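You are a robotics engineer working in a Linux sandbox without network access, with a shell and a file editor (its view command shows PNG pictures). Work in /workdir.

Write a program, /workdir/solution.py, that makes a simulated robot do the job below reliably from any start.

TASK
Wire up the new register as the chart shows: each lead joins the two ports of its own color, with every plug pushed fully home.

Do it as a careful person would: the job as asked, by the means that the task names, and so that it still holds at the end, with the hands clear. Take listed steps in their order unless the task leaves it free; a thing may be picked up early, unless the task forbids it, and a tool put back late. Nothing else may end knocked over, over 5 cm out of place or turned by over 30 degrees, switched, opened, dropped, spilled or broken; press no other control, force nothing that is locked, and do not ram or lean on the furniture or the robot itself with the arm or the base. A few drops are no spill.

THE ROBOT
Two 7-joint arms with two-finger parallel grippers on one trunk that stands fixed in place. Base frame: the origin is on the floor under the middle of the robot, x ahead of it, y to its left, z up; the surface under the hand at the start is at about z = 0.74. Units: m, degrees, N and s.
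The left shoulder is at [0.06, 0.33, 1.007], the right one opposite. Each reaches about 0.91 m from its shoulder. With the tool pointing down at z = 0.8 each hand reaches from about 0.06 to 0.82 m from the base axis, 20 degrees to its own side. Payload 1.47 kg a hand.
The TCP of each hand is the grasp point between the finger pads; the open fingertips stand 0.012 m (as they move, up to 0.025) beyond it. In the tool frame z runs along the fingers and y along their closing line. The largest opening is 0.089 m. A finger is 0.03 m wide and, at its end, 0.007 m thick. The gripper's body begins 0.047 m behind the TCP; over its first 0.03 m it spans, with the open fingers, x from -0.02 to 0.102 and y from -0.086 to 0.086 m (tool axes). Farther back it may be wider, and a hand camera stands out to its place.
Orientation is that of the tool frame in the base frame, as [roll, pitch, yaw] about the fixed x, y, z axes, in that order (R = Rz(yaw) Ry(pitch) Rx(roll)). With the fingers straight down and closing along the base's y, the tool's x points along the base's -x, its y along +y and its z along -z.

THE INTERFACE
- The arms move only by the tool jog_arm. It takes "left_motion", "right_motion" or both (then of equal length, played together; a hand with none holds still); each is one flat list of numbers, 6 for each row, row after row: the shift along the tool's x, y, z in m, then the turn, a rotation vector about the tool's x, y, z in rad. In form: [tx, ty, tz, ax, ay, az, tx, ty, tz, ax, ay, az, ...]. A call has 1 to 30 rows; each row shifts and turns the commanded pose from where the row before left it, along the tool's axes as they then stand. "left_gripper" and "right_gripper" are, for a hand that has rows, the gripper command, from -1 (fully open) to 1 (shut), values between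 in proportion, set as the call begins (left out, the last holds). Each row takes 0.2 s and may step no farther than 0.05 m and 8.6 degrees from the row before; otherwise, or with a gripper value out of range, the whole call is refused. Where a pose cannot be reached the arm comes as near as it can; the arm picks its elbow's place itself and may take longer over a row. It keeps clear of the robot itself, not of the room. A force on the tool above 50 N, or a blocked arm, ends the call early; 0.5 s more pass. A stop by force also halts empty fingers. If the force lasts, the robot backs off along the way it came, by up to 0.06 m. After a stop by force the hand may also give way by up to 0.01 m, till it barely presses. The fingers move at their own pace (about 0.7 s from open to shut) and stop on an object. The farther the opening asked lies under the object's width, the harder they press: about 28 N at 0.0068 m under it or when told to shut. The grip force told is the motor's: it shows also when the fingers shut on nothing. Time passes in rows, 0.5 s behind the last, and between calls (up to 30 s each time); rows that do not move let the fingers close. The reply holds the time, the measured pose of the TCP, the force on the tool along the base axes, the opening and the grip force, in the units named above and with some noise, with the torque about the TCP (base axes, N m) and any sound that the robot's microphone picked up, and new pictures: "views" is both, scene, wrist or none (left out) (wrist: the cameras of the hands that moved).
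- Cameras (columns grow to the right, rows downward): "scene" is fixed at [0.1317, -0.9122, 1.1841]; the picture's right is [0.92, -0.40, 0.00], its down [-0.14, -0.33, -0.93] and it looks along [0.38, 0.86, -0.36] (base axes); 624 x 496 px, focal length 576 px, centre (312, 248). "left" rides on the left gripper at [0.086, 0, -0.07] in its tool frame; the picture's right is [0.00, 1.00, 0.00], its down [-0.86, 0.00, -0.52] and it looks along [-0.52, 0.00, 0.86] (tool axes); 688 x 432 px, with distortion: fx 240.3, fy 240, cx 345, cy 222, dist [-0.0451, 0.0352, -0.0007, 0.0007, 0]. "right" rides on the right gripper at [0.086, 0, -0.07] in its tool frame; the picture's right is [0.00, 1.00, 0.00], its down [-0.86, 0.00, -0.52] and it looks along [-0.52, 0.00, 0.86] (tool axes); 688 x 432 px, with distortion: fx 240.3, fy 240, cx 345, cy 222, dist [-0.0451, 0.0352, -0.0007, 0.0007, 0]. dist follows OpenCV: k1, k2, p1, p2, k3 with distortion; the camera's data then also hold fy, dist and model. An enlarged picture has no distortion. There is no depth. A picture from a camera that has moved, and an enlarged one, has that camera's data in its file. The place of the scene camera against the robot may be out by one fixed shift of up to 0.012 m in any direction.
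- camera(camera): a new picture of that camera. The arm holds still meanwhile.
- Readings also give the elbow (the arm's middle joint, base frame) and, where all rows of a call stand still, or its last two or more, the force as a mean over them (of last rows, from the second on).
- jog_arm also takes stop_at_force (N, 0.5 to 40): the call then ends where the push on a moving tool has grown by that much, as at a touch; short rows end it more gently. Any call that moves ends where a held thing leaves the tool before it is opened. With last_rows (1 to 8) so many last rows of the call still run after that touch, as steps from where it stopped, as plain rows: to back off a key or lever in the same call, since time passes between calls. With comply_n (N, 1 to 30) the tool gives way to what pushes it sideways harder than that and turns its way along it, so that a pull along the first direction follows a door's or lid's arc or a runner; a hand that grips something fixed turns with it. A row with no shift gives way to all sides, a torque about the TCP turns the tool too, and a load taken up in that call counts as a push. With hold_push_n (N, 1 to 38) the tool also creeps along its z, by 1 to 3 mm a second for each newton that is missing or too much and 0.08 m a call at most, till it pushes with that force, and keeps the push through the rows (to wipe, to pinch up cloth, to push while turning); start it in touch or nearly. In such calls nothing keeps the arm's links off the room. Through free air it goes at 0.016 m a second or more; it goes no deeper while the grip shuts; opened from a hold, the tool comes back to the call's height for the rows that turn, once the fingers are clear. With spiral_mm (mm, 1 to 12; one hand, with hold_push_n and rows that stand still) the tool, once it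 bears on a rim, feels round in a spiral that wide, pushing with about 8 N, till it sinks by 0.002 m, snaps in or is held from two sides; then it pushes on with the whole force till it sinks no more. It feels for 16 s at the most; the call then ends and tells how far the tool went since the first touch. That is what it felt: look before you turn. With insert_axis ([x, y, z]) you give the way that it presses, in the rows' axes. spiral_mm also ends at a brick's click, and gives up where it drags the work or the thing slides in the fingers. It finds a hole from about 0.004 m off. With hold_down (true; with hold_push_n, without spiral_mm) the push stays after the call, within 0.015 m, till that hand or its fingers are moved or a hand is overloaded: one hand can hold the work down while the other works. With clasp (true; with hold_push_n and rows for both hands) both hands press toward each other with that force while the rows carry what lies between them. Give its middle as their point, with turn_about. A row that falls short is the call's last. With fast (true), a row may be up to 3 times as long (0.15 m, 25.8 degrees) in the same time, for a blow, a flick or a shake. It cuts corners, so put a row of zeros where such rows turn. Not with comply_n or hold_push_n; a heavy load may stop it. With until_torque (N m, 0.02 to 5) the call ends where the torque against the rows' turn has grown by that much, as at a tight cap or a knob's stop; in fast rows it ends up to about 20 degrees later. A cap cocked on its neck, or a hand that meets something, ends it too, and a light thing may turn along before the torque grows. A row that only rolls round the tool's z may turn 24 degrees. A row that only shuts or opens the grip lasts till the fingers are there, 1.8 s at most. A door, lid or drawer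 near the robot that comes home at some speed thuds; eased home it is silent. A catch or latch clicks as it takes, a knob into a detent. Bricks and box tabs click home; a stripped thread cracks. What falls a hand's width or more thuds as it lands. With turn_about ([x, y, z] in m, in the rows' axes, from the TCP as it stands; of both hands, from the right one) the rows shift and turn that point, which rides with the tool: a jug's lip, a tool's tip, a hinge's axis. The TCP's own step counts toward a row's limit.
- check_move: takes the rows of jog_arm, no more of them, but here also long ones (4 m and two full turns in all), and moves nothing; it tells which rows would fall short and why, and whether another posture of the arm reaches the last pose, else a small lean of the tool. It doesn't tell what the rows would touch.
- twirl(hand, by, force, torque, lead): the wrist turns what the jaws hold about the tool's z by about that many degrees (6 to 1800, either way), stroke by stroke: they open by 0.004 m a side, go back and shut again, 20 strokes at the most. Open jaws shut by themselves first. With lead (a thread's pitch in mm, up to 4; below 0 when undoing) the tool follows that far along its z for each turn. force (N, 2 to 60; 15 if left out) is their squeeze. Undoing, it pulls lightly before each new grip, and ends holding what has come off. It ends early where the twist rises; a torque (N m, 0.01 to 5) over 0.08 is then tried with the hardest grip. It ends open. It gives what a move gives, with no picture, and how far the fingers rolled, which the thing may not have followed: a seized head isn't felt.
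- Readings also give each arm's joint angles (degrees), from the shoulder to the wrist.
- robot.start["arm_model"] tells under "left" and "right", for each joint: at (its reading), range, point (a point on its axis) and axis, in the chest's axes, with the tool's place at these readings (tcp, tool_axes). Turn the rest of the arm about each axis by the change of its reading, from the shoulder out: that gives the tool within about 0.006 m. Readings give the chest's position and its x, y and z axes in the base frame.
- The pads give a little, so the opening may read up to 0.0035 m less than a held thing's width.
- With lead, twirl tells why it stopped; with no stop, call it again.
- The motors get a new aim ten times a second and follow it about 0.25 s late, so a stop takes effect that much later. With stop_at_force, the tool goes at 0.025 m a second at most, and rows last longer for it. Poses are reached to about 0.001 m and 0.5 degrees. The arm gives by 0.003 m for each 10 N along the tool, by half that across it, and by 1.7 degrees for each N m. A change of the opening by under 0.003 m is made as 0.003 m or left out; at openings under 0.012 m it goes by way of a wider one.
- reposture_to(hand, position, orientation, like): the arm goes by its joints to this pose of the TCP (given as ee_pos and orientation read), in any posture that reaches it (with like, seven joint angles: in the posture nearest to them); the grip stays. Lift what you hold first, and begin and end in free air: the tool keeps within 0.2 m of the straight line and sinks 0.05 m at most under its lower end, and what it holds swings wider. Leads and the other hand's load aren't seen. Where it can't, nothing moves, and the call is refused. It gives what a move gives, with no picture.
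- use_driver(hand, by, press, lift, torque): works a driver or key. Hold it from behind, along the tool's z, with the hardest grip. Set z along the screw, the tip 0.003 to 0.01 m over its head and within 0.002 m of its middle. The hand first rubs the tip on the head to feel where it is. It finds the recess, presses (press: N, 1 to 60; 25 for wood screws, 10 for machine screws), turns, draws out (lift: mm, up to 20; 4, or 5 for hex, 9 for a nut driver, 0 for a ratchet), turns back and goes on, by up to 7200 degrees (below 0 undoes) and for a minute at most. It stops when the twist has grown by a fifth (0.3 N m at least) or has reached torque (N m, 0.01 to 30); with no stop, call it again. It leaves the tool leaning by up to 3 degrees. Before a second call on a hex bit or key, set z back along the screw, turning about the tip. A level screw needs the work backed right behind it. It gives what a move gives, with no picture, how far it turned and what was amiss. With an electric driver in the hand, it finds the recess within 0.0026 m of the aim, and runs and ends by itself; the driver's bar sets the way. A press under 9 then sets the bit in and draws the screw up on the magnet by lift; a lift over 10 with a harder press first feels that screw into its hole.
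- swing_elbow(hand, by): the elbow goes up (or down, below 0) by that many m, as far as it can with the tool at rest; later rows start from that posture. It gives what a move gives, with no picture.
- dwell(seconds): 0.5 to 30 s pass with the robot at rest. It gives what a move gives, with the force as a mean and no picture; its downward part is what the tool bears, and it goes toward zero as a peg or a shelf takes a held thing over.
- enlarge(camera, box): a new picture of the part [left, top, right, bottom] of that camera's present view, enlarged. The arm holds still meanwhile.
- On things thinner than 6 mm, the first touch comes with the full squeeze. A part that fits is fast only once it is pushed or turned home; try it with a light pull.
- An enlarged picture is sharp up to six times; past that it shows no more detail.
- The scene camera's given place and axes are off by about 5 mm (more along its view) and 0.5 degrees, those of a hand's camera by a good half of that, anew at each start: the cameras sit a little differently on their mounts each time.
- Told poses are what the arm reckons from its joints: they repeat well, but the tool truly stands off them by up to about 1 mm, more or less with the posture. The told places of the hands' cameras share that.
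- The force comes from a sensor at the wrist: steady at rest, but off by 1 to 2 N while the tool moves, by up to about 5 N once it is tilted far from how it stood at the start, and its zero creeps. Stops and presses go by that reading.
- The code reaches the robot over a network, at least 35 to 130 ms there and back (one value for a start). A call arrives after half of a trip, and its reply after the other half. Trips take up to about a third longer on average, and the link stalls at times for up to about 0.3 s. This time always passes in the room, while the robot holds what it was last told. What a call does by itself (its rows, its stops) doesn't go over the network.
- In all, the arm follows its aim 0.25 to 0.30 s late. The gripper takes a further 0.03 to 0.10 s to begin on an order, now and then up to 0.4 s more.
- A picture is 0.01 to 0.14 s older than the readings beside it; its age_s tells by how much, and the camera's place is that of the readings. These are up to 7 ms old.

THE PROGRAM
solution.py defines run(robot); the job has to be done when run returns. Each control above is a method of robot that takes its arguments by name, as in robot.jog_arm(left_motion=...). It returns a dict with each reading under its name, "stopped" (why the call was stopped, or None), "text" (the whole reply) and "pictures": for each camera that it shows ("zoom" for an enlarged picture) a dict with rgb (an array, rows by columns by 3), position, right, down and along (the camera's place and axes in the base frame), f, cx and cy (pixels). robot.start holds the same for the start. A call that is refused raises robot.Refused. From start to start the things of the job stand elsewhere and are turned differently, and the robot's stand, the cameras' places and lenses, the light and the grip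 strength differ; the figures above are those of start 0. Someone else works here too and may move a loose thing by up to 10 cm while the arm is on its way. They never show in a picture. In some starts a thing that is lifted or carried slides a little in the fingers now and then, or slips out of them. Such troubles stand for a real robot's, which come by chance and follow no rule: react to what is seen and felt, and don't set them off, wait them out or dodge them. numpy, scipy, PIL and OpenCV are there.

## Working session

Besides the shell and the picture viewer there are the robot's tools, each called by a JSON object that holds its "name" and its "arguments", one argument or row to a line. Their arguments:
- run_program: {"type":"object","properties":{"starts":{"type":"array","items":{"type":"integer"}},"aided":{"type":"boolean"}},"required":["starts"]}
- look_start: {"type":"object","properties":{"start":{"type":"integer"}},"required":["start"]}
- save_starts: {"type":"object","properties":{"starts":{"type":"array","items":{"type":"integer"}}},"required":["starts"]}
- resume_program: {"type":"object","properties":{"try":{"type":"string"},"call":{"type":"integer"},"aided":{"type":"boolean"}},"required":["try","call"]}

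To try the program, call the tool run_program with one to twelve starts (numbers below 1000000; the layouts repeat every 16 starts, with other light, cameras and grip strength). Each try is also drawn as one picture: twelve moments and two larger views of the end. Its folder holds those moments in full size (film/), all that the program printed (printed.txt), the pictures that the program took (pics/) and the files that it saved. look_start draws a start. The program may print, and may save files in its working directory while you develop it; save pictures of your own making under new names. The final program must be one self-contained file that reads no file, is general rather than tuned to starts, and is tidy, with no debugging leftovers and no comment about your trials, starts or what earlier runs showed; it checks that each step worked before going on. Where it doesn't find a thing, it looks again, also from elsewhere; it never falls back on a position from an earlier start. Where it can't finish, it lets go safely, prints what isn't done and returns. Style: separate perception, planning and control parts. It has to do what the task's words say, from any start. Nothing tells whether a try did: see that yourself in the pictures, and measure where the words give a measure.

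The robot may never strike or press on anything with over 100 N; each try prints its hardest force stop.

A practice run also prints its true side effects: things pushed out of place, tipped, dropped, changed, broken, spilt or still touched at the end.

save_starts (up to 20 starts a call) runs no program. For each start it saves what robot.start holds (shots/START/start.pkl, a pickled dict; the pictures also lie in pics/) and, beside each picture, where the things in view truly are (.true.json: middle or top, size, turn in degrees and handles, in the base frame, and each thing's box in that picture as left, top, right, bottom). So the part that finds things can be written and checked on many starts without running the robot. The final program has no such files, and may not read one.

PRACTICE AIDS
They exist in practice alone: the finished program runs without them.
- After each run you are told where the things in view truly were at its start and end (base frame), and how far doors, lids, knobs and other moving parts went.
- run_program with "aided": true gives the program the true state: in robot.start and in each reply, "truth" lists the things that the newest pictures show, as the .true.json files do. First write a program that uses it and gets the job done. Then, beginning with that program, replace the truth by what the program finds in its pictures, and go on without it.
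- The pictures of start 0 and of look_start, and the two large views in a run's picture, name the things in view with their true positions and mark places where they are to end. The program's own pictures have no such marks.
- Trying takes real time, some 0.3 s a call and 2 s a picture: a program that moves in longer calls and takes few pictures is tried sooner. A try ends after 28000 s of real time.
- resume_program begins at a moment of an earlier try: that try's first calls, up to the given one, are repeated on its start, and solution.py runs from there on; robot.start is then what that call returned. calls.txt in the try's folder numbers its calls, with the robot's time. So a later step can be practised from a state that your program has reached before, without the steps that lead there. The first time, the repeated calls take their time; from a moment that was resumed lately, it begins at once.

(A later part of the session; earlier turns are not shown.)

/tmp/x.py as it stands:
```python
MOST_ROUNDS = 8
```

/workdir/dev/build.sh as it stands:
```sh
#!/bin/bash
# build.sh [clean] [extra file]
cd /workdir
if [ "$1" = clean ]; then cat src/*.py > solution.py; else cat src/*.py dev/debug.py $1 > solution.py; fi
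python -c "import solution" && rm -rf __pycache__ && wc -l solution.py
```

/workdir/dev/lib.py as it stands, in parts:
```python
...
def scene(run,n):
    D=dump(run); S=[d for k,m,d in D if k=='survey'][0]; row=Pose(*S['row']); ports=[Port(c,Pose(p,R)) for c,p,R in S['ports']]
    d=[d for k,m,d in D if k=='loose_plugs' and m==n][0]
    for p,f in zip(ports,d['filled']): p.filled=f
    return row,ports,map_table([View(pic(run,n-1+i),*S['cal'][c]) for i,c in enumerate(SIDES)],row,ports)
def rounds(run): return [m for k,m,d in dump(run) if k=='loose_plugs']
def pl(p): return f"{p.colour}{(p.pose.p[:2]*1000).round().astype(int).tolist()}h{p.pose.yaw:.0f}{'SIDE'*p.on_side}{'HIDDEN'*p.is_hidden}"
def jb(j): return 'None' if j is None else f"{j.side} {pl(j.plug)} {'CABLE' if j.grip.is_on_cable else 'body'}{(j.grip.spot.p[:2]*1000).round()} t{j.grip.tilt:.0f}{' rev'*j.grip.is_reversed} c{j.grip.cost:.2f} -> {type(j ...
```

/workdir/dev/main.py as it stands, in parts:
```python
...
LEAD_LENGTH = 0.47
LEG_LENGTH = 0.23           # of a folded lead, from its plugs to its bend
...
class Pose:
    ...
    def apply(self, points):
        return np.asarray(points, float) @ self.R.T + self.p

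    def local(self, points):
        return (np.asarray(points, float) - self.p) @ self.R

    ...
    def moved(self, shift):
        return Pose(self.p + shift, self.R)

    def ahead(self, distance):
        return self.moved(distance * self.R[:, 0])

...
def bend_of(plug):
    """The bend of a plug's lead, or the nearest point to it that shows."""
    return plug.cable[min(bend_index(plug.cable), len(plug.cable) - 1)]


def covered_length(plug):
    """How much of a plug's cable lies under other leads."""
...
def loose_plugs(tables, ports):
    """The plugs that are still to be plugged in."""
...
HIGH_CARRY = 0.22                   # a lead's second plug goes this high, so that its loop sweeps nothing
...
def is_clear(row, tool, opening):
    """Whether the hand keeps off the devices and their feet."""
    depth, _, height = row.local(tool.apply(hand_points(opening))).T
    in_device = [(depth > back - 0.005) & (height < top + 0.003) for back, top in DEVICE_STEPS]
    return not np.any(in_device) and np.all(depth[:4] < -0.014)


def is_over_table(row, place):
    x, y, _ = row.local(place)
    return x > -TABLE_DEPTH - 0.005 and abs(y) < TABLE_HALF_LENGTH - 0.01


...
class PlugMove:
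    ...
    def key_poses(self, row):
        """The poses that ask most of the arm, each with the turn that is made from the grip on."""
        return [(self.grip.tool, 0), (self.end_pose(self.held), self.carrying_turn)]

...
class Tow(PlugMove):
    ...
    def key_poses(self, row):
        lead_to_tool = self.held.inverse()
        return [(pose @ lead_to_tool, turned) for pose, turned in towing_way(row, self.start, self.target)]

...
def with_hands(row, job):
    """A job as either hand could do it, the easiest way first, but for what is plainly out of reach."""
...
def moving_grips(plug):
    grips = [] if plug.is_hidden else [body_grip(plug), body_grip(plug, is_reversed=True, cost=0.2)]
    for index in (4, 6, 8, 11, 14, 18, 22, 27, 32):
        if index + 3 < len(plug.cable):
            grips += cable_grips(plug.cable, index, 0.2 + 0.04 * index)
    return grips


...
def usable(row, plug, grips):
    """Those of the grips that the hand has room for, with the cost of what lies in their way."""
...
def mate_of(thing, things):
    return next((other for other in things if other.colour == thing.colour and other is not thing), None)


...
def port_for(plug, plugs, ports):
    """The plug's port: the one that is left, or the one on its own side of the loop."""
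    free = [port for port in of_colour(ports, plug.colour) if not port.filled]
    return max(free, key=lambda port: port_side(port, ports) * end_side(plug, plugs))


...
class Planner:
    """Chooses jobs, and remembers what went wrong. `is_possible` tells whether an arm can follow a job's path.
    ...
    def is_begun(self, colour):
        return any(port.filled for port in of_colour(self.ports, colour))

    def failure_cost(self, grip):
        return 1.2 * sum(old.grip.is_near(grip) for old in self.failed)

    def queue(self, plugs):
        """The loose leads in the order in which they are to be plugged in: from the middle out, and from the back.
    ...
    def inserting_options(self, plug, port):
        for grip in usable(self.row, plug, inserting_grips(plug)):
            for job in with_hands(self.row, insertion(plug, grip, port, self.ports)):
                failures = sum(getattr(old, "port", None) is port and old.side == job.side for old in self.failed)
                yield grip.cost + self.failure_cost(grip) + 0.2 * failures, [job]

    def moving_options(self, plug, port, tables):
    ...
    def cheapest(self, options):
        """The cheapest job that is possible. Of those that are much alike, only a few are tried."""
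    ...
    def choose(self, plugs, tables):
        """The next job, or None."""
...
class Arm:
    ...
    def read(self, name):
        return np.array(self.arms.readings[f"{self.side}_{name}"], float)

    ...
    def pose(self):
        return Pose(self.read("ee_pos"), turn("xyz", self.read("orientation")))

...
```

```bash
cd /workdir; cat > dev/ed.py <<'E'
class Ed:
    def __init__(s, name): s.path = f'/workdir/src/{name}.py'; s.s = open(s.path).read()
    def cut(s, a, b, new=''):
        assert s.s.count(a) >= 1, a
        i = s.s.index(a); j = s.s.index(b, i) if b else len(s.s)
        s.s = s.s[:i] + new + s.s[j:]; return s
    def rep(s, a, b):
        assert s.s.count(a) == 1, (a, s.s.count(a))
        s.s = s.s.replace(a, b); return s
    def __enter__(s): return s
    def __exit__(s, t, *a):
        if t is None: open(s.path, 'w').write(s.s)
E
python - <<'E'
import sys; sys.path.insert(0,'dev')
from ed import Ed
with Ed('40_plan') as e:
    e.cut('def towing_way','def stretch','''@dataclass
class Haul(PlugMove):
    """The way of a cable whose plug hangs over the table's edge: up and in, far enough to bring the plug onto the table."""

    def lifting_path(self, start):
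        return [start.moved(0.008 * Z), start.moved(0.04 * Z)]

    def carrying_path(self, row, lifted, end):
        return [end.moved(HIGH_CARRY * Z), end]


''')
    e.rep('def key_poses(self, row):','def key_poses(self):').rep('job.key_poses(row)','job.key_poses()')
    e.rep("if jobs and all(is_clear(row, pose, job.grip.opening) for pose, _ in poses[1:]):","if jobs and is_clear(row, poses[-1][0], job.grip.opening):")
    e.cut('def towing_grips','def usable')
    e.cut('# Where leads wait','def mate_of')
    e.cut('def half_of','def port_side')
    e.rep('''def resting_places''','''def cable_course(plug, port, ports):
    """Points along the line on which a lead will roughly lie once this plug is in its port."""
    anchor = mate_of(port, ports)
    corners = [port.pose.p, port.pose.ahead(-0.07).p, bend_of(plug)]
    if anchor.filled:
        half_span = np.linalg.norm(port.pose.p - anchor.pose.p) / 2
        reach = 0.04 + np.sqrt(max((LEAD_LENGTH / 2 - 0.015) ** 2 - half_span ** 2, 0))
        corners[2:] = [port.pose.toward(anchor.pose, 0.5).ahead(-reach).p, anchor.pose.ahead(-0.07).p]
    return np.vstack([np.linspace(start, end, 20) for start, end in zip(corners, corners[1:])])


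def crowding(place, course):
    """From 1 for a plug right under a cable's course to 0 for one well off it."""
    return np.exp(-(np.linalg.norm((course - place)[:, :2], axis=1).min() / 0.035) ** 2)


def resting_places''')
    e.cut('    MOST_TOWS','    MOVING_COST')
    e.rep("        self.homes = None\n","")
    e.rep("self.tows, self.detours, self.rolls = Counter(), Counter(), Counter()","self.detours, self.rolls = Counter(), Counter()")
    e.cut("        elif isinstance(job, Tow):","        elif job.plug.on_side")
    e.cut('    def queue(self','    def inserting_options')
    e.cut('    def goes_first','    def cheapest','''    def hauling_options(self, plug, port):
        for grip in usable(self.row, plug, moving_grips(plug)):
            _, y, height = self.row.local(grip.spot.p)
            toward = self.row.local(mate_of(port, self.ports).pose.p)[1] - y
            for share in (0.5, 0.2, 0.8):
                target = Pose(self.row.apply([-0.13, y + share * toward, height]), grip.spot.R)
                yield grip.cost + self.failure_cost(grip), with_hands(self.row, Haul(plug, grip, grip.spot, target, 0))

    def order_cost(self, plug, port, plugs):
        """What speaks against taking this plug next.

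        A lead with one plug in cannot slide off the table, so first plugs go first: those near the edge, and those that
        reach their port without dragging their lead. Second plugs follow from the back to the front.
        """
        course, depth = cable_course(plug, port, self.ports), -self.row.local(plug.pose.p)[0]
        cost = 2 * sum(crowding(other.pose.p, course) for other in plugs if other is not plug)
        cost += 100 * covered_length(plug) + 0.4 * self.detours[plug.colour]
        if self.is_begun(plug.colour):
            return cost + 3 + 8 * depth
        return cost + 7 * max(np.linalg.norm(port.pose.p - bend_of(plug)) - LEG_LENGTH, 0) - 3 * depth

    def options(self, plug, plugs, tables):
        plug.on_side = any(old.colour == plug.colour and np.linalg.norm(old.pose.p - plug.pose.p) < 0.012
                           for old in self.on_their_sides)
        port = port_for(plug, plugs, self.ports)
        if plug.is_hidden and not is_over_table(self.row, plug.pose.ahead(0.03).p):
            options = self.hauling_options(plug, port)
        else:
            options = [*self.moving_options(plug, port, tables), *(() if plug.on_side else self.inserting_options(plug, port))]
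        order_cost = self.order_cost(plug, port, plugs)
        return [(order_cost + cost, jobs) for cost, jobs in options]

''')
    e.cut('        if self.homes is None',None,'''        return self.cheapest(option for plug in plugs for option in self.options(plug, plugs, tables))
''')
E
cat > /tmp/t5.py <<'E'
import sys; sys.path.insert(0,'/workdir/dev')
from lib import *
for a in sys.argv[1:]:
    run,*sl=a.split(':'); R=rounds(run)
    for n in R[int(sl[0]):int(sl[1])] if sl else R:
        row,ports,T=scene(run,n); P=Planner(row,ports,lambda j:True); t=time.time()
        pl_=loose_plugs(T,ports); j=P.choose(pl_,T)
        print(run,n,jb(j),f'{time.time()-t:.1f}s')
        print('   ',' '.join(f"{pl(p)}={P.order_cost(p,port_for(p,pl_,ports),pl_):.1f}" for p in pl_))
E
python /tmp/t5.py 019_start15:0:1 019_start4:0:1 019_start1:0:1; echo "MOST_ROUNDS = 24" > /tmp/x.py; dev/build.sh /tmp/x.py
```

```text
019_start15 15 right red[368, -62]h-90 body[368. -57.] t5 c0.00 -> Insertion [589.  60.]h-0 turns 91 89 cost 0.17 1.8s
    red[368, -62]h-90=-0.2 red[329, -117]h-91=4.7 green[425, -229]h80=-0.2 green[398, -169]h81=3.4 blue[504, -252]h88=7.4 blue[542, -307]h88=6.3 orange[563, -98]h-87=3.0 orange[525, -150]h-88=6.1 yellow[373, -283]h103=-0.7 yellow[325, -238]h101=1.7 white[466, 33]h-76=-0.4 white[440, -30]h-78=1.6
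019_start4 11 right yellow[355, -323]h60 body[ 353. -328.] t5 c0.07 -> Insertion [ 584. -522.]h-0 turns -120 -60 cost 0.18 2.3s
    red[330, 137]h-72=0.9 red[342, 33]h-65=7.2 green[413, -225]h93=0.7 green[369, -174]h96=4.5 blue[513, -234]h71=6.1 blue[494, -171]h73=6.4 orange[524, -13]h-77=3.6 orange[498, -74]h-78=6.8 yellow[355, -323]h60=0.1 yellow[349, -257]h60=3.7 white[427, 19]h-69=4.5 white[426, 74]h-48=0.2
019_start1 9 right yellow[388, -252]h93 body[ 389. -257.] t5 c0.00 -> Insertion [ 584. -520.]h-0 turns -87 -93 cost 0.15 1.9s
    red[377, 30]h-95=0.1 red[334, -21]h-96=4.4 green[534, -140]h109=2.0 green[479, -103]h108=5.4 blue[541, -254]h53=8.5 blue[542, -316]h52=5.7 orange[547, 41]h-87=5.3 orange[509, -14]h-88=9.6 yellow[388, -252]h93=-0.6 yellow[346, -198]h93=1.5 white[429, 61]h-95=3.1 white[472, 112]h-93=-0.4
1742 solution.py
```

```bash
cd /workdir; ls; wc -l src/*.py solution.py; cat dev/build.sh dev/sum.sh
```

```text
dev
old
pics
runs
shots
solution.py
src
start0
   194 src/00_head.py
   133 src/10_camera.py
   141 src/20_ports.py
   314 src/30_plugs.py
   467 src/40_plan.py
   429 src/50_control.py
  1742 solution.py
  3420 total
#!/bin/bash
# build.sh [clean] [extra file]
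cd /workdir
if [ "$1" = clean ]; then cat src/*.py > solution.py; else cat src/*.py dev/debug.py $1 > solution.py; fi
python -c "import solution" && rm -rf __pycache__ && wc -l solution.py
#!/bin/bash
# one line a job
for r in "$@"; do echo "== $r: $(tail -2 /workdir/runs/$r/printed.txt | tr '\n' ' ')"; grep -E "^choose_job|^do_job|^Trace|Error" /workdir/runs/$r/log.txt | sed -E 's/^choose_job: (l|r)[a-z]+ ([a-z]+)\[[^]]*\]h-?[0-9]+([A-Z]*) (CABLE|body)[^c]*c([0-9.]+) -> ([A-Za-z]{3}).*/\1.\2\3:\4\5>\6/; s/:body[0-9.]*>Ins//; s/CABLE/C/; s/^do_job: OK.*/;/; s/^do_job: SETBACK (.{0,26}).*/!\1;/' | tr -d '\n' | sed 's/;/; /g'; echo; done
```

```bash
cd /workdir; cat src/00_head.py src/40_plan.py
```

```text
"""Wires up the register: each lead is plugged into the two ports of its own colour.

The hand cameras are first calibrated on the robot's own fingertips and the row of ports is
surveyed. Then, plug by plug: look at the table, choose a plug, a port and a hand, pick the plug
up from above, line it up with the port in one enlarged picture and push it in till it snaps.
A plug that is covered, out of reach or badly turned is first moved to a better place.

Frames: a plug's x runs toward its tip, from the middle of its body; a port's x runs into the
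device, from the middle of the hole; z is up in both. Units are m, degrees and N.
"""

import functools
import heapq
import itertools
from collections import Counter
from dataclasses import dataclass, field, replace

import cv2
import numpy as np
from scipy import ndimage
from scipy.spatial.transform import Rotation

# ----------------------------------------------------------------------------
# The things of the job and the hand
# ----------------------------------------------------------------------------


@dataclass(frozen=True)
class Shape:
    """A kind of plug: its body's section, its metal tip's length and the rim of its port."""
    width: float
    height: float
    tip: float
    rim: tuple
    is_round: bool = False


FLAT = Shape(0.018, 0.011, 0.009, (0.0146, 0.0071))
SQUARE = Shape(0.017, 0.014, 0.013, (0.0142, 0.0104))
BARREL = Shape(0.013, 0.013, 0.0095, (0.0066, 0.0066), is_round=True)
SHAPES = {"red": FLAT, "green": FLAT, "blue": FLAT, "orange": SQUARE, "yellow": SQUARE, "white": BARREL}
HUES = {"red": (-20, 12), "orange": (12, 35), "yellow": (35, 70), "green": (95, 175), "blue": (195, 255)}

HALF_BODY = 0.016           # half the length of a plug's body
BODY_ROUNDING = 0.002
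COLLAR = 0.010              # the strain relief behind the body
CABLE = 0.004               # diameter
LEAD_LENGTH = 0.47
LEG_LENGTH = 0.23           # of a folded lead, from its plugs to its bend
PATCH = (0.034, 0.026)      # the coloured field round a port

TABLE_Z = 0.74
PORT_Z = TABLE_Z + 0.0357
TABLE_DEPTH = 0.31          # from the devices' fronts to the table's edge
TABLE_HALF_LENGTH = 0.65
DEVICE_STEPS = ((0.0, 0.106), (0.032, 0.17), (0.12, 0.35))  # how far back the devices get how high

SIDES = ("left", "right")
OUTWARD = {"left": 1, "right": -1}
FULL_OPENING = 0.089
FINGER_END = 0.025          # beyond the TCP, with the fingers nearly shut
FINGER_HALF_WIDTH = 0.015
FINGER_THICKNESS = 0.008
SHOULDERS = {side: np.array([0.06, 0.33 * OUTWARD[side], 1.007]) for side in SIDES}
CAMERA_PLACE = np.array([0.086, 0.0, -0.07])
X, Y, Z = np.eye(3)

# ----------------------------------------------------------------------------
# Geometry
# ----------------------------------------------------------------------------


def unit(vector):
    return np.asarray(vector, float) / np.linalg.norm(vector)


def turn(axis, degrees):
    return Rotation.from_euler(axis, degrees, degrees=True).as_matrix()


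def wrap(degrees):
    return (degrees + 180) % 360 - 180


def azimuth(vector):
    return np.degrees(np.arctan2(vector[..., 1], vector[..., 0]))


def ramp(values, low, high):
    return np.clip((values - low) / (high - low), 0, 1)


def grid(xs, ys, z=0.0):
    """The points of a grid, shaped (len(xs), len(ys), 3)."""
    x, y = np.meshgrid(xs, ys, indexing="ij")
    return np.stack([x, y, np.full(x.shape, float(z))], -1)


@dataclass
class Pose:
    p: np.ndarray
    R: np.ndarray = field(default_factory=lambda: np.eye(3))

    def apply(self, points):
        return np.asarray(points, float) @ self.R.T + self.p

    def local(self, points):
        return (np.asarray(points, float) - self.p) @ self.R

    def __matmul__(self, other):
        return Pose(self.apply(other.p), self.R @ other.R)

    def inverse(self):
        return Pose(-self.p @ self.R, self.R.T)

    def moved(self, shift):
        return Pose(self.p + shift, self.R)

    def ahead(self, distance):
        return self.moved(distance * self.R[:, 0])

    def at_height(self, z):
        return self.moved((z - self.p[2]) * Z)

    def turn_to(self, other):
        """The rotation vector, in this pose's axes, that leads to the other's orientation."""
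        return Rotation.from_matrix(self.R.T @ other.R).as_rotvec()

    def gap_to(self, other):
        """Distance and angle to another pose."""
        return np.linalg.norm(other.p - self.p), np.degrees(np.linalg.norm(self.turn_to(other)))

    def turned(self, degrees, pivot=None):
        """This pose, turned about the vertical through itself or through a pivot."""
        R = turn("z", degrees)
        return Pose(self.p if pivot is None else pivot + R @ (self.p - pivot), R @ self.R)

    def toward(self, other, share):
        """The pose this share of the way to another."""
        return Pose(self.p + share * (other.p - self.p), self.R @ Rotation.from_rotvec(share * self.turn_to(other)).as_matrix())

    @property
    def yaw(self):
        return azimuth(self.R[:, 0])


def subdivide(path, step, angle):
    """The path with poses put in between, none farther from the last than this step and angle."""
    poses = [path[0]]
    for start, end in zip(path, path[1:]):
        distance, degrees = start.gap_to(end)
        count = int(max(1, np.ceil(distance / step), np.ceil(degrees / angle)))
        poses += [start.toward(end, number / count) for number in range(1, count + 1)]
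    return poses


@dataclass(eq=False)
class Port:
    colour: str
    pose: Pose
    filled: bool = False

    @property
    def seat(self):
        """The pose of a plug that is fully home."""
        return self.pose.ahead(-HALF_BODY)


@dataclass(eq=False)
class Plug:
    """A plug that lies on the table. `cable` follows its cable from the collar on, as far as it shows.

    Of a hidden plug only the cable shows, and its pose is a guess.
    """
    colour: str
    pose: Pose
    on_side: bool = False
    table: "TableMap" = None
    cable: np.ndarray = None
    is_hidden: bool = False

    @property
    def section(self):
        """Width and height as it lies."""
        shape = SHAPES[self.colour]
        return (shape.height, shape.width) if self.on_side else (shape.width, shape.height)


class Setback(Exception):
    """A step did not work; the plug is laid down and the table is looked at anew."""


class LiesOnItsSide(Setback):
    """The plug has to be rolled over before it can go into its port."""


# ----------------------------------------------------------------------------
# Planning: poses and paths of the hand
# ----------------------------------------------------------------------------

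DOWN = np.diag([-1.0, 1.0, -1.0])   # fingers down, the camera behind them
HOVER = 0.065                       # the height of the last look and of carrying
LANE = 0.10                         # this far from the devices the hand can turn freely
HIGH_CARRY = 0.22                   # a lead's second plug goes this high, so that its loop sweeps nothing
STAND_OFF = 0.030                   # how far before its seat a plug is lined up
DRAW = 0.05                         # how far a plug is pulled out by its cable before it is lifted
GRIP_SETBACK = 0.005                # the fingers' middle behind that of the body
SPARE_OPENING = 0.010


def camera_pose(place, heading, tilt):
    """The tool's pose that puts its camera at this place. A tilt above zero lets it look farther ahead."""
    R = turn("z", heading) @ turn("y", -tilt) @ DOWN
    return Pose(np.asarray(place) - R @ CAMERA_PLACE, R)


def overview_pose(row, side, shift=(0.0, 0.0)):
    """The pose from which a hand sees its half of the table, with its wrist in the middle of its range."""
    place = row.apply([shift[0] - 0.135, OUTWARD[side] * (0.27 + shift[1]), 0.36])
    return camera_pose(place, row.yaw + 180, -16)


def parking_pose(side):
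    return Pose(SHOULDERS[side] + (0.26, 0.17 * OUTWARD[side], 0), turn("z", 180) @ DOWN)


def hand_points(opening):
    """The hand's outermost points, in the tool's frame; the first four are the fingers' ends."""
    finger, knuckle = opening / 2 + FINGER_THICKNESS, 0.054 + 0.36 * opening
    corners = [(0.015, finger, FINGER_END), (-0.015, finger, FINGER_END), (0.02, knuckle, -0.045),
               (-0.02, knuckle, -0.045), (-0.02, knuckle, -0.075), (0.02, knuckle, -0.075), (-0.038, 0.04, -0.077),
               (-0.053, 0.03, -0.083), (-0.053, 0.03, -0.12), (0.11, 0.03, -0.06), (0.11, 0.03, -0.11)]
    return np.array([(x, sign * y, z) for x, y, z in corners for sign in (1, -1)])


def is_clear(row, tool, opening):
    """Whether the hand keeps off the devices and their feet."""
    depth, _, height = row.local(tool.apply(hand_points(opening))).T
    in_device = [(depth > back - 0.005) & (height < top + 0.003) for back, top in DEVICE_STEPS]
    return not np.any(in_device) and np.all(depth[:4] < -0.014)


def is_over_table(row, place):
    x, y, _ = row.local(place)
    return x > -TABLE_DEPTH - 0.005 and abs(y) < TABLE_HALF_LENGTH - 0.01


def resting_on_table(tool, opening, rise):
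    """This pose, raised or lowered till the hand's lowest point is so far over the table."""
    return tool.moved((TABLE_Z + rise - tool.apply(hand_points(opening))[:, 2].min()) * Z)


def in_lane(row, tool, distance=LANE):
    """This pose, drawn back from the devices to at least that distance."""
    return tool.moved(-max(row.local(tool.p)[0] + distance, 0) * row.R[:, 0])


def swing(start, end, degrees, pivot=None):
    """Poses from start to end that turn the way round that is nearest to so many degrees.

    They lie on a straight line or, with a pivot, on an arc about it.
    """
    degrees += wrap(end.yaw - start.yaw - degrees)
    shares = np.linspace(0, 1, 6)[1:]
    places = start.p + shares[:, None] * (end.p - start.p)
    if pivot is not None:
        first, last = (complex(*(pose.p - pivot)[:2]) for pose in (start, end))
        spokes = (abs(first) + shares * (abs(last) - abs(first))) * np.exp(1j * (np.angle(first) + shares * np.angle(last / first)))
        places[:, :2] = pivot[:2] + np.c_[spokes.real, spokes.imag]
    return [Pose(place, end.turned((share - 1) * degrees).R) for place, share in zip(places, shares)]


@dataclass
class Grip:
    """Where and how the hand takes a plug or, if `piece` holds some of its points, a cable."""
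    spot: Pose                  # its x runs along the plug or the cable, toward the tip
    width: float
    piece: np.ndarray = None
    tilt: float = 0.0           # the hand leans back by this much
    is_reversed: bool = False   # the camera is on the tip's side
    rise: float = 0.0005        # of the fingers' ends over the table
    cost: float = 0.0

    @property
    def is_on_cable(self):
        return self.piece is not None

    @property
    def opening(self):
        return self.width + SPARE_OPENING

    @property
    def tool(self):
        R = self.spot.R @ turn("z", 180 * self.is_reversed) @ turn("y", -self.tilt) @ DOWN
        return resting_on_table(Pose(self.spot.p - (FINGER_END - 0.004) * R[:, 2], R), self.opening, self.rise)

    def is_near(self, other):
        return self.is_on_cable == other.is_on_cable and np.linalg.norm(self.spot.p - other.spot.p) < 0.012


@dataclass
class PlugMove:
    """A plug's way from `start` to a better place on the table. The other jobs are variations of it."""
    plug: Plug
    grip: Grip
    start: Pose
    target: Pose
    carrying_turn: float
    side: str = None
    reaching_turn: float = 0.0  # of the hand, from the overview to the grip
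    cost: float = 0.0
    pivot: np.ndarray = None    # the lead's bend, which stays put if the plug goes round it
    rise: float = 0.0           # of the way, over the usual height of carrying

    @property
    def held(self):
        """What is carried, in the tool's frame."""
        return self.grip.tool.inverse() @ self.start

    def approach_path(self, row, start):
        """From high over the table to the hover over the grip."""
        hover = self.grip.tool.moved(HOVER * Z)
        return swing(start, in_lane(row, hover.moved(0.04 * Z), 0.14), self.reaching_turn) + [hover]

    def lifting_path(self, start):
        """From the grip to the height of carrying. A cable is first pulled back, to get its plug free."""
        if not self.grip.is_on_cable:
            return [start.moved(HOVER * Z)]
        drawn = start.moved(0.01 * Z - DRAW * self.grip.spot.R[:, 0])
        return [start.moved(0.008 * Z), drawn, drawn.moved(0.02 * Z)]

    def carrying_path(self, row, lifted, end):
        """Over the other leads and down."""
        above = end.at_height(max(lifted.p[2], end.p[2]))
        first, last = in_lane(row, lifted), in_lane(row, above)
        across = [first, *(in_lane(row, pose) for pose in swing(first, last, self.carrying_turn, self.pivot))]
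        return [*(pose.moved(self.rise * Z) for pose in across), last, above, end]

    def end_pose(self, held):
        return resting_on_table(self.target @ held.inverse(), self.grip.opening, max(self.grip.rise, 0) / 4 + 0.002)

    def farthest_pose(self, end):
        return end

    def key_poses(self):
        """The poses that ask most of the arm, each with the turn that is made from the grip on."""
        return [(self.grip.tool, 0), (self.end_pose(self.held), self.carrying_turn)]

    def whole_path(self, row, start):
        """The whole way, with some turn to spare at the grip and at the target."""
        tool, end = self.grip.tool, self.end_pose(self.held)
        lifting, spare = self.lifting_path(tool), 4 * np.sign(self.reaching_turn + np.array([0, self.carrying_turn]))
        return [*self.approach_path(row, start), tool.turned(spare[0]), *lifting,
                *self.carrying_path(row, lifting[-1], end), self.farthest_pose(end).turned(spare[1])]


@dataclass
class Insertion(PlugMove):
    """A plug's way into its port."""
    port: Port = None

    def end_pose(self, held):
        return self.target.ahead(-STAND_OFF) @ held.inverse()

    def farthest_pose(self, end):
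        return end.moved((STAND_OFF + 0.015) * self.target.R[:, 0])


@dataclass
class Haul(PlugMove):
    """The way of a cable whose plug hangs over the table's edge: up and in, far enough to bring the plug onto the table."""

    def lifting_path(self, start):
        return [start.moved(0.008 * Z), start.moved(0.04 * Z)]

    def carrying_path(self, row, lifted, end):
        return [end.moved(HIGH_CARRY * Z), end]


def stretch(side, tool):
    """How near a pose is to the end of the arm's reach; from 1 on it is beyond it."""
    return max(0, (np.linalg.norm(tool.p - 0.25 * tool.R[:, 2] - SHOULDERS[side]) - 0.60) / 0.15)


def strain(side, tool, turned):
    """The same, for the arm's reach and the wrist's range, if the hand has turned so far from the overview."""
    wrist = abs(azimuth(tool.p - 0.25 * tool.R[:, 2] - SHOULDERS[side]) - 12 * OUTWARD[side] - turned)
    return max(stretch(side, tool), (wrist - 165) / 75)


def with_hands(row, job):
    """A job as either hand could do it, the easiest way first, but for what is plainly out of reach."""
    poses, jobs = job.key_poses(), []
    nearest = wrap(job.grip.tool.yaw - row.yaw)
    for side, reaching in itertools.product(SIDES, (nearest, nearest - np.copysign(360, nearest))):
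        effort = max(strain(side, pose, reaching + turned) for pose, turned in poses)
        if effort < 1:
            jobs.append(replace(job, side=side, reaching_turn=reaching, cost=effort + abs(reaching) / 1000))
    if jobs and is_clear(row, poses[-1][0], job.grip.opening):
        yield from sorted(jobs, key=lambda job: job.cost)


# ----------------------------------------------------------------------------
# Planning: grips
# ----------------------------------------------------------------------------

ROLL = 52               # a plug that is laid down at this lean falls off its side
BLOCKED = 2.0           # a grip that costs this much for what lies in its way is not tried


def obstruction(plug, grip):
    """The cost of what lies where the fingers come down, and across what they are to grip."""
    table, spot = plug.table, grip.spot.at_height(TABLE_Z)
    foreign = table.others[plug.colour]
    along = np.arange(-FINGER_HALF_WIDTH, FINGER_HALF_WIDTH + 0.004, 0.002)
    beside = np.arange(grip.width / 2 + 0.002, grip.opening / 2 + FINGER_THICKNESS, 0.0015)
    if grip.is_on_cable:
        between, in_the_way = grid(along, np.linspace(-0.5, 0.5, 6) * grip.width, CABLE), table.clutter
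    else:
        between = grid(along, np.linspace(-0.3, 0.3, 4) * grip.width, plug.section[1])
        in_the_way = np.where(table.body_mask(plug.pose, plug.section, 0.002), foreign, table.clutter)
    under_fingers = table.at(in_the_way, spot.apply(grid(along, np.r_[beside, -beside], CABLE / 2)))
    return 6 * np.mean(under_fingers > 0.5) + 25 * np.mean(table.at(foreign, spot.apply(between)) > 0.5)


def body_grip(plug, **style):
    return Grip(plug.pose.ahead(-GRIP_SETBACK), SHAPES[plug.colour].width, **style)


def cable_grips(cable, index, cost):
    """The two grips at a point of a cable, wide enough for its bend there."""
    bend = (sag(cable, index, 2) + sag(cable, index, 3)) / 2
    grip = Grip(cable_pose(cable, index).moved(bend / 2), CABLE + 0.003 + np.linalg.norm(bend),
                cable[max(index - 6, 0):index + 7], rise=-0.0015, cost=cost)
    return [grip, replace(grip, is_reversed=True)]


def inserting_grips(plug):
    return [] if plug.is_hidden else [body_grip(plug, tilt=5), body_grip(plug, tilt=13, cost=0.4)]


def rolling_grips(plug):
    return [body_grip(plug, is_reversed=is_reversed, rise=0.008) for is_reversed in (False, True)]


def moving_grips(plug):
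    grips = [] if plug.is_hidden else [body_grip(plug), body_grip(plug, is_reversed=True, cost=0.2)]
    for index in (4, 6, 8, 11, 14, 18, 22, 27, 32):
        if index + 3 < len(plug.cable):
            grips += cable_grips(plug.cable, index, 0.2 + 0.04 * index)
    return grips


def usable(row, plug, grips):
    """Those of the grips that the hand has room for, with the cost of what lies in their way."""
    for grip in grips:
        tool = grip.tool
        has_room = all(is_clear(row, tool.moved(rise * Z), grip.opening) for rise in (0, 0.03, HOVER))
        if has_room and is_over_table(row, grip.spot.p) and (cost := obstruction(plug, grip)) < BLOCKED:
            yield replace(grip, cost=grip.cost + cost)


# ----------------------------------------------------------------------------
# Planning: places
# ----------------------------------------------------------------------------

def mate_of(thing, things):
    return next((other for other in things if other.colour == thing.colour and other is not thing), None)


def of_colour(things, colour):
    return [thing for thing in things if thing.colour == colour]


def port_side(port, ports):
    """1 for the left one of a colour's two ports, -1 for the right one."""
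    return 1 if port.pose.p[1] > mate_of(port, ports).pose.p[1] else -1


def end_side(plug, plugs):
    """1 if the plug is the left end of its lead's loop, looking the way that it points, else -1."""
    def leftness(end, other):
        headings = np.unwrap(azimuth(np.diff(end.cable, axis=0)), period=360)
        bend = np.clip((headings[-1] - headings[0]) / 150, -1, 1) if len(headings) else 0
        return bend - (np.clip(end.pose.local(other.pose.p)[1] / 0.03, -1, 1) if other else 0)

    mate = mate_of(plug, plugs)
    return 1 if leftness(plug, mate) > (leftness(mate, plug) if mate else 0) else -1


def port_for(plug, plugs, ports):
    """The plug's port: the one that is left, or the one on its own side of the loop."""
    free = [port for port in of_colour(ports, plug.colour) if not port.filled]
    return max(free, key=lambda port: port_side(port, ports) * end_side(plug, plugs))


def turn_into(port, ports, pose):
    """The turn that lines a plug up with its port and leaves the lead in a plain loop."""
    bias = 45 * port_side(port, ports)
    return -(wrap(pose.yaw - port.pose.yaw - bias) + bias)


def insertion(plug, grip, port, ports):
    """A lead's first plug goes low round the bend, and its second one as high as the cable lets it."""
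    job = Insertion(plug, grip, plug.pose, port.seat, turn_into(port, ports, plug.pose), port=port)
    anchor = mate_of(port, ports)
    if not anchor.filled:
        return replace(job, pivot=bend_of(plug) if len(plug.cable) > 30 else None)
    span = max(np.linalg.norm(place - anchor.pose.p) for place in (plug.pose.p, port.pose.ahead(-LANE).p))
    height = np.sqrt(max((0.8 * LEAD_LENGTH) ** 2 - span ** 2, 0))
    return replace(job, rise=np.clip(height, HOVER, HIGH_CARRY) - HOVER)


def cable_course(plug, port, ports):
    """Points along the line on which a lead will roughly lie once this plug is in its port."""
    anchor = mate_of(port, ports)
    corners = [port.pose.p, port.pose.ahead(-0.07).p, bend_of(plug)]
    if anchor.filled:
        half_span = np.linalg.norm(port.pose.p - anchor.pose.p) / 2
        reach = 0.04 + np.sqrt(max((LEAD_LENGTH / 2 - 0.015) ** 2 - half_span ** 2, 0))
        corners[2:] = [port.pose.toward(anchor.pose, 0.5).ahead(-reach).p, anchor.pose.ahead(-0.07).p]
    return np.vstack([np.linspace(start, end, 20) for start, end in zip(corners, corners[1:])])


def crowding(place, course):
    """From 1 for a plug right under a cable's course to 0 for one well off it."""
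    return np.exp(-(np.linalg.norm((course - place)[:, :2], axis=1).min() / 0.035) ** 2)


def resting_places(row, plug, port, ports, tables):
    """Free places near a plug, from which a hand could plug it in: (that job, the turn to get there)."""
    anchor, whole_turn = mate_of(port, ports), turn_into(port, ports, plug.pose)
    around = grid(np.arange(-0.04, 0.036, 0.004), np.arange(-0.028, 0.0281, 0.004))
    _, across, height = row.local(plug.pose.p)
    places = []
    for x, y in itertools.product(np.arange(-0.24, -0.089, 0.025), across + np.arange(-0.15, 0.151, 0.03)):
        spot = row.apply([x, y, height])
        table, distance = nearest_table(tables, spot), np.linalg.norm(spot - plug.pose.p)
        if abs(y) > TABLE_HALF_LENGTH - 0.07 or anchor.filled and np.linalg.norm(spot - anchor.pose.p) > 0.8 * LEAD_LENGTH:
            continue
        for turned in np.array([0, 0.4, 0.7, 1]) * whole_turn:
            pose = Pose(spot, plug.pose.turned(turned).R)
            if distance > 0.03 or abs(turned) > 30 or plug.on_side:
                clutter = table.at(table.others[plug.colour], pose.apply(around)).mean()
                places.append((12 * clutter + 5 * distance + abs(turned) / 300 + 5 * max(0, x + 0.125), pose, turned))
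    ranked = []
    for cost, pose, turned in sorted(places, key=lambda place: place[0])[:100]:
        moved = replace(plug, pose=pose, cable=plug.cable[:0])
        for job in itertools.islice(with_hands(row, insertion(moved, body_grip(moved, tilt=5), port, ports)), 1):
            ranked.append((cost + job.cost, job, turned))
    return [(job, turned) for _, job, turned in sorted(ranked, key=lambda entry: entry[0])]


# ----------------------------------------------------------------------------
# Planning: what to do next
# ----------------------------------------------------------------------------

class Planner:
    """Chooses jobs, and remembers what went wrong. `is_possible` tells whether an arm can follow a job's path.

    Jobs are offered as options (cost, jobs), to which each job adds its own cost. The cheapest possible one is done.
    """

    MOVING_COST = 1.3

    def __init__(self, row, ports, is_possible):
        self.row, self.ports, self.is_possible = row, ports, is_possible
        self.failed, self.on_their_sides = [], []
        self.detours, self.rolls = Counter(), Counter()

    def note(self, job, setback):
        colour = job.plug.colour
        if setback:
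            self.failed.append(job)
        if isinstance(setback, LiesOnItsSide):
            self.on_their_sides.append(job.plug)
        elif job.plug.on_side:
            self.rolls[colour] += 1
        elif setback or not isinstance(job, Insertion):
            self.detours[colour] += 1

    def is_begun(self, colour):
        return any(port.filled for port in of_colour(self.ports, colour))

    def failure_cost(self, grip):
        return 1.2 * sum(old.grip.is_near(grip) for old in self.failed)

    def inserting_options(self, plug, port):
        for grip in usable(self.row, plug, inserting_grips(plug)):
            for job in with_hands(self.row, insertion(plug, grip, port, self.ports)):
                failures = sum(getattr(old, "port", None) is port and old.side == job.side for old in self.failed)
                yield grip.cost + self.failure_cost(grip) + 0.2 * failures, [job]

    def moving_options(self, plug, port, tables):
        @functools.cache
        def places():
            reachable = (place for place in resting_places(self.row, plug, port, self.ports, tables)[:12]
                         if self.is_possible(place[0]))
            return list(itertools.islice(reachable, 3))

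        def jobs(grip):
            roll = ROLL * port_side(port, self.ports) * (-1) ** self.rolls[plug.colour] if plug.on_side else 0
            for number, (following, turned) in enumerate(places()):
                target = following.start @ Pose(np.zeros(3), turn("x", roll))
                for job in with_hands(self.row, PlugMove(plug, grip, plug.pose, target, turned)):
                    yield replace(job, cost=0.3 * job.cost + 0.2 * number)

        for grip in usable(self.row, plug, rolling_grips(plug) if plug.on_side else moving_grips(plug)):
            yield self.MOVING_COST + grip.cost + self.failure_cost(grip) * (not plug.on_side), jobs(grip)

    def hauling_options(self, plug, port):
        for grip in usable(self.row, plug, moving_grips(plug)):
            _, y, height = self.row.local(grip.spot.p)
            toward = self.row.local(mate_of(port, self.ports).pose.p)[1] - y
            for share in (0.5, 0.2, 0.8):
                target = Pose(self.row.apply([-0.13, y + share * toward, height]), grip.spot.R)
                yield grip.cost + self.failure_cost(grip), with_hands(self.row, Haul(plug, grip, grip.spot, target, 0))

    def order_cost(self, plug, port, plugs):
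        """What speaks against taking this plug next.

        A lead with one plug in cannot slide off the table, so first plugs go first: those near the edge, and those that
        reach their port without dragging their lead. Second plugs follow from the back to the front.
        """
        course, depth = cable_course(plug, port, self.ports), -self.row.local(plug.pose.p)[0]
        cost = 2 * sum(crowding(other.pose.p, course) for other in plugs if other is not plug)
        cost += 100 * covered_length(plug) + 0.4 * self.detours[plug.colour]
        if self.is_begun(plug.colour):
            return cost + 3 + 8 * depth
        return cost + 7 * max(np.linalg.norm(port.pose.p - bend_of(plug)) - LEG_LENGTH, 0) - 3 * depth

    def options(self, plug, plugs, tables):
        plug.on_side = any(old.colour == plug.colour and np.linalg.norm(old.pose.p - plug.pose.p) < 0.012
                           for old in self.on_their_sides)
        port = port_for(plug, plugs, self.ports)
        if plug.is_hidden and not is_over_table(self.row, plug.pose.ahead(0.03).p):
            options = self.hauling_options(plug, port)
        else:
            options = [*self.moving_options(plug, port, tables), *(() if plug.on_side else self.inserting_options(plug, port))]
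        order_cost = self.order_cost(plug, port, plugs)
        return [(order_cost + cost, jobs) for cost, jobs in options]

    def cheapest(self, options):
        """The cheapest job that is possible. Of those that are much alike, only a few are tried."""
        numbers, tried = itertools.count(), Counter()
        heap = sorted((cost, next(numbers), jobs) for cost, jobs in options)
        while heap:
            cost, _, entry = heapq.heappop(heap)
            if not isinstance(entry, PlugMove):
                for job in entry:
                    heapq.heappush(heap, (cost + job.cost, next(numbers), job))
                continue
            kind = entry.plug.colour, entry.side, entry.reaching_turn > 0, *np.round(entry.target.p / 0.05)
            tried[kind] += 1
            if tried[kind] <= 2 and self.is_possible(entry):
                return entry
        return None

    def choose(self, plugs, tables):
        """The next job, or None."""
        return self.cheapest(option for plug in plugs for option in self.options(plug, plugs, tables))
```

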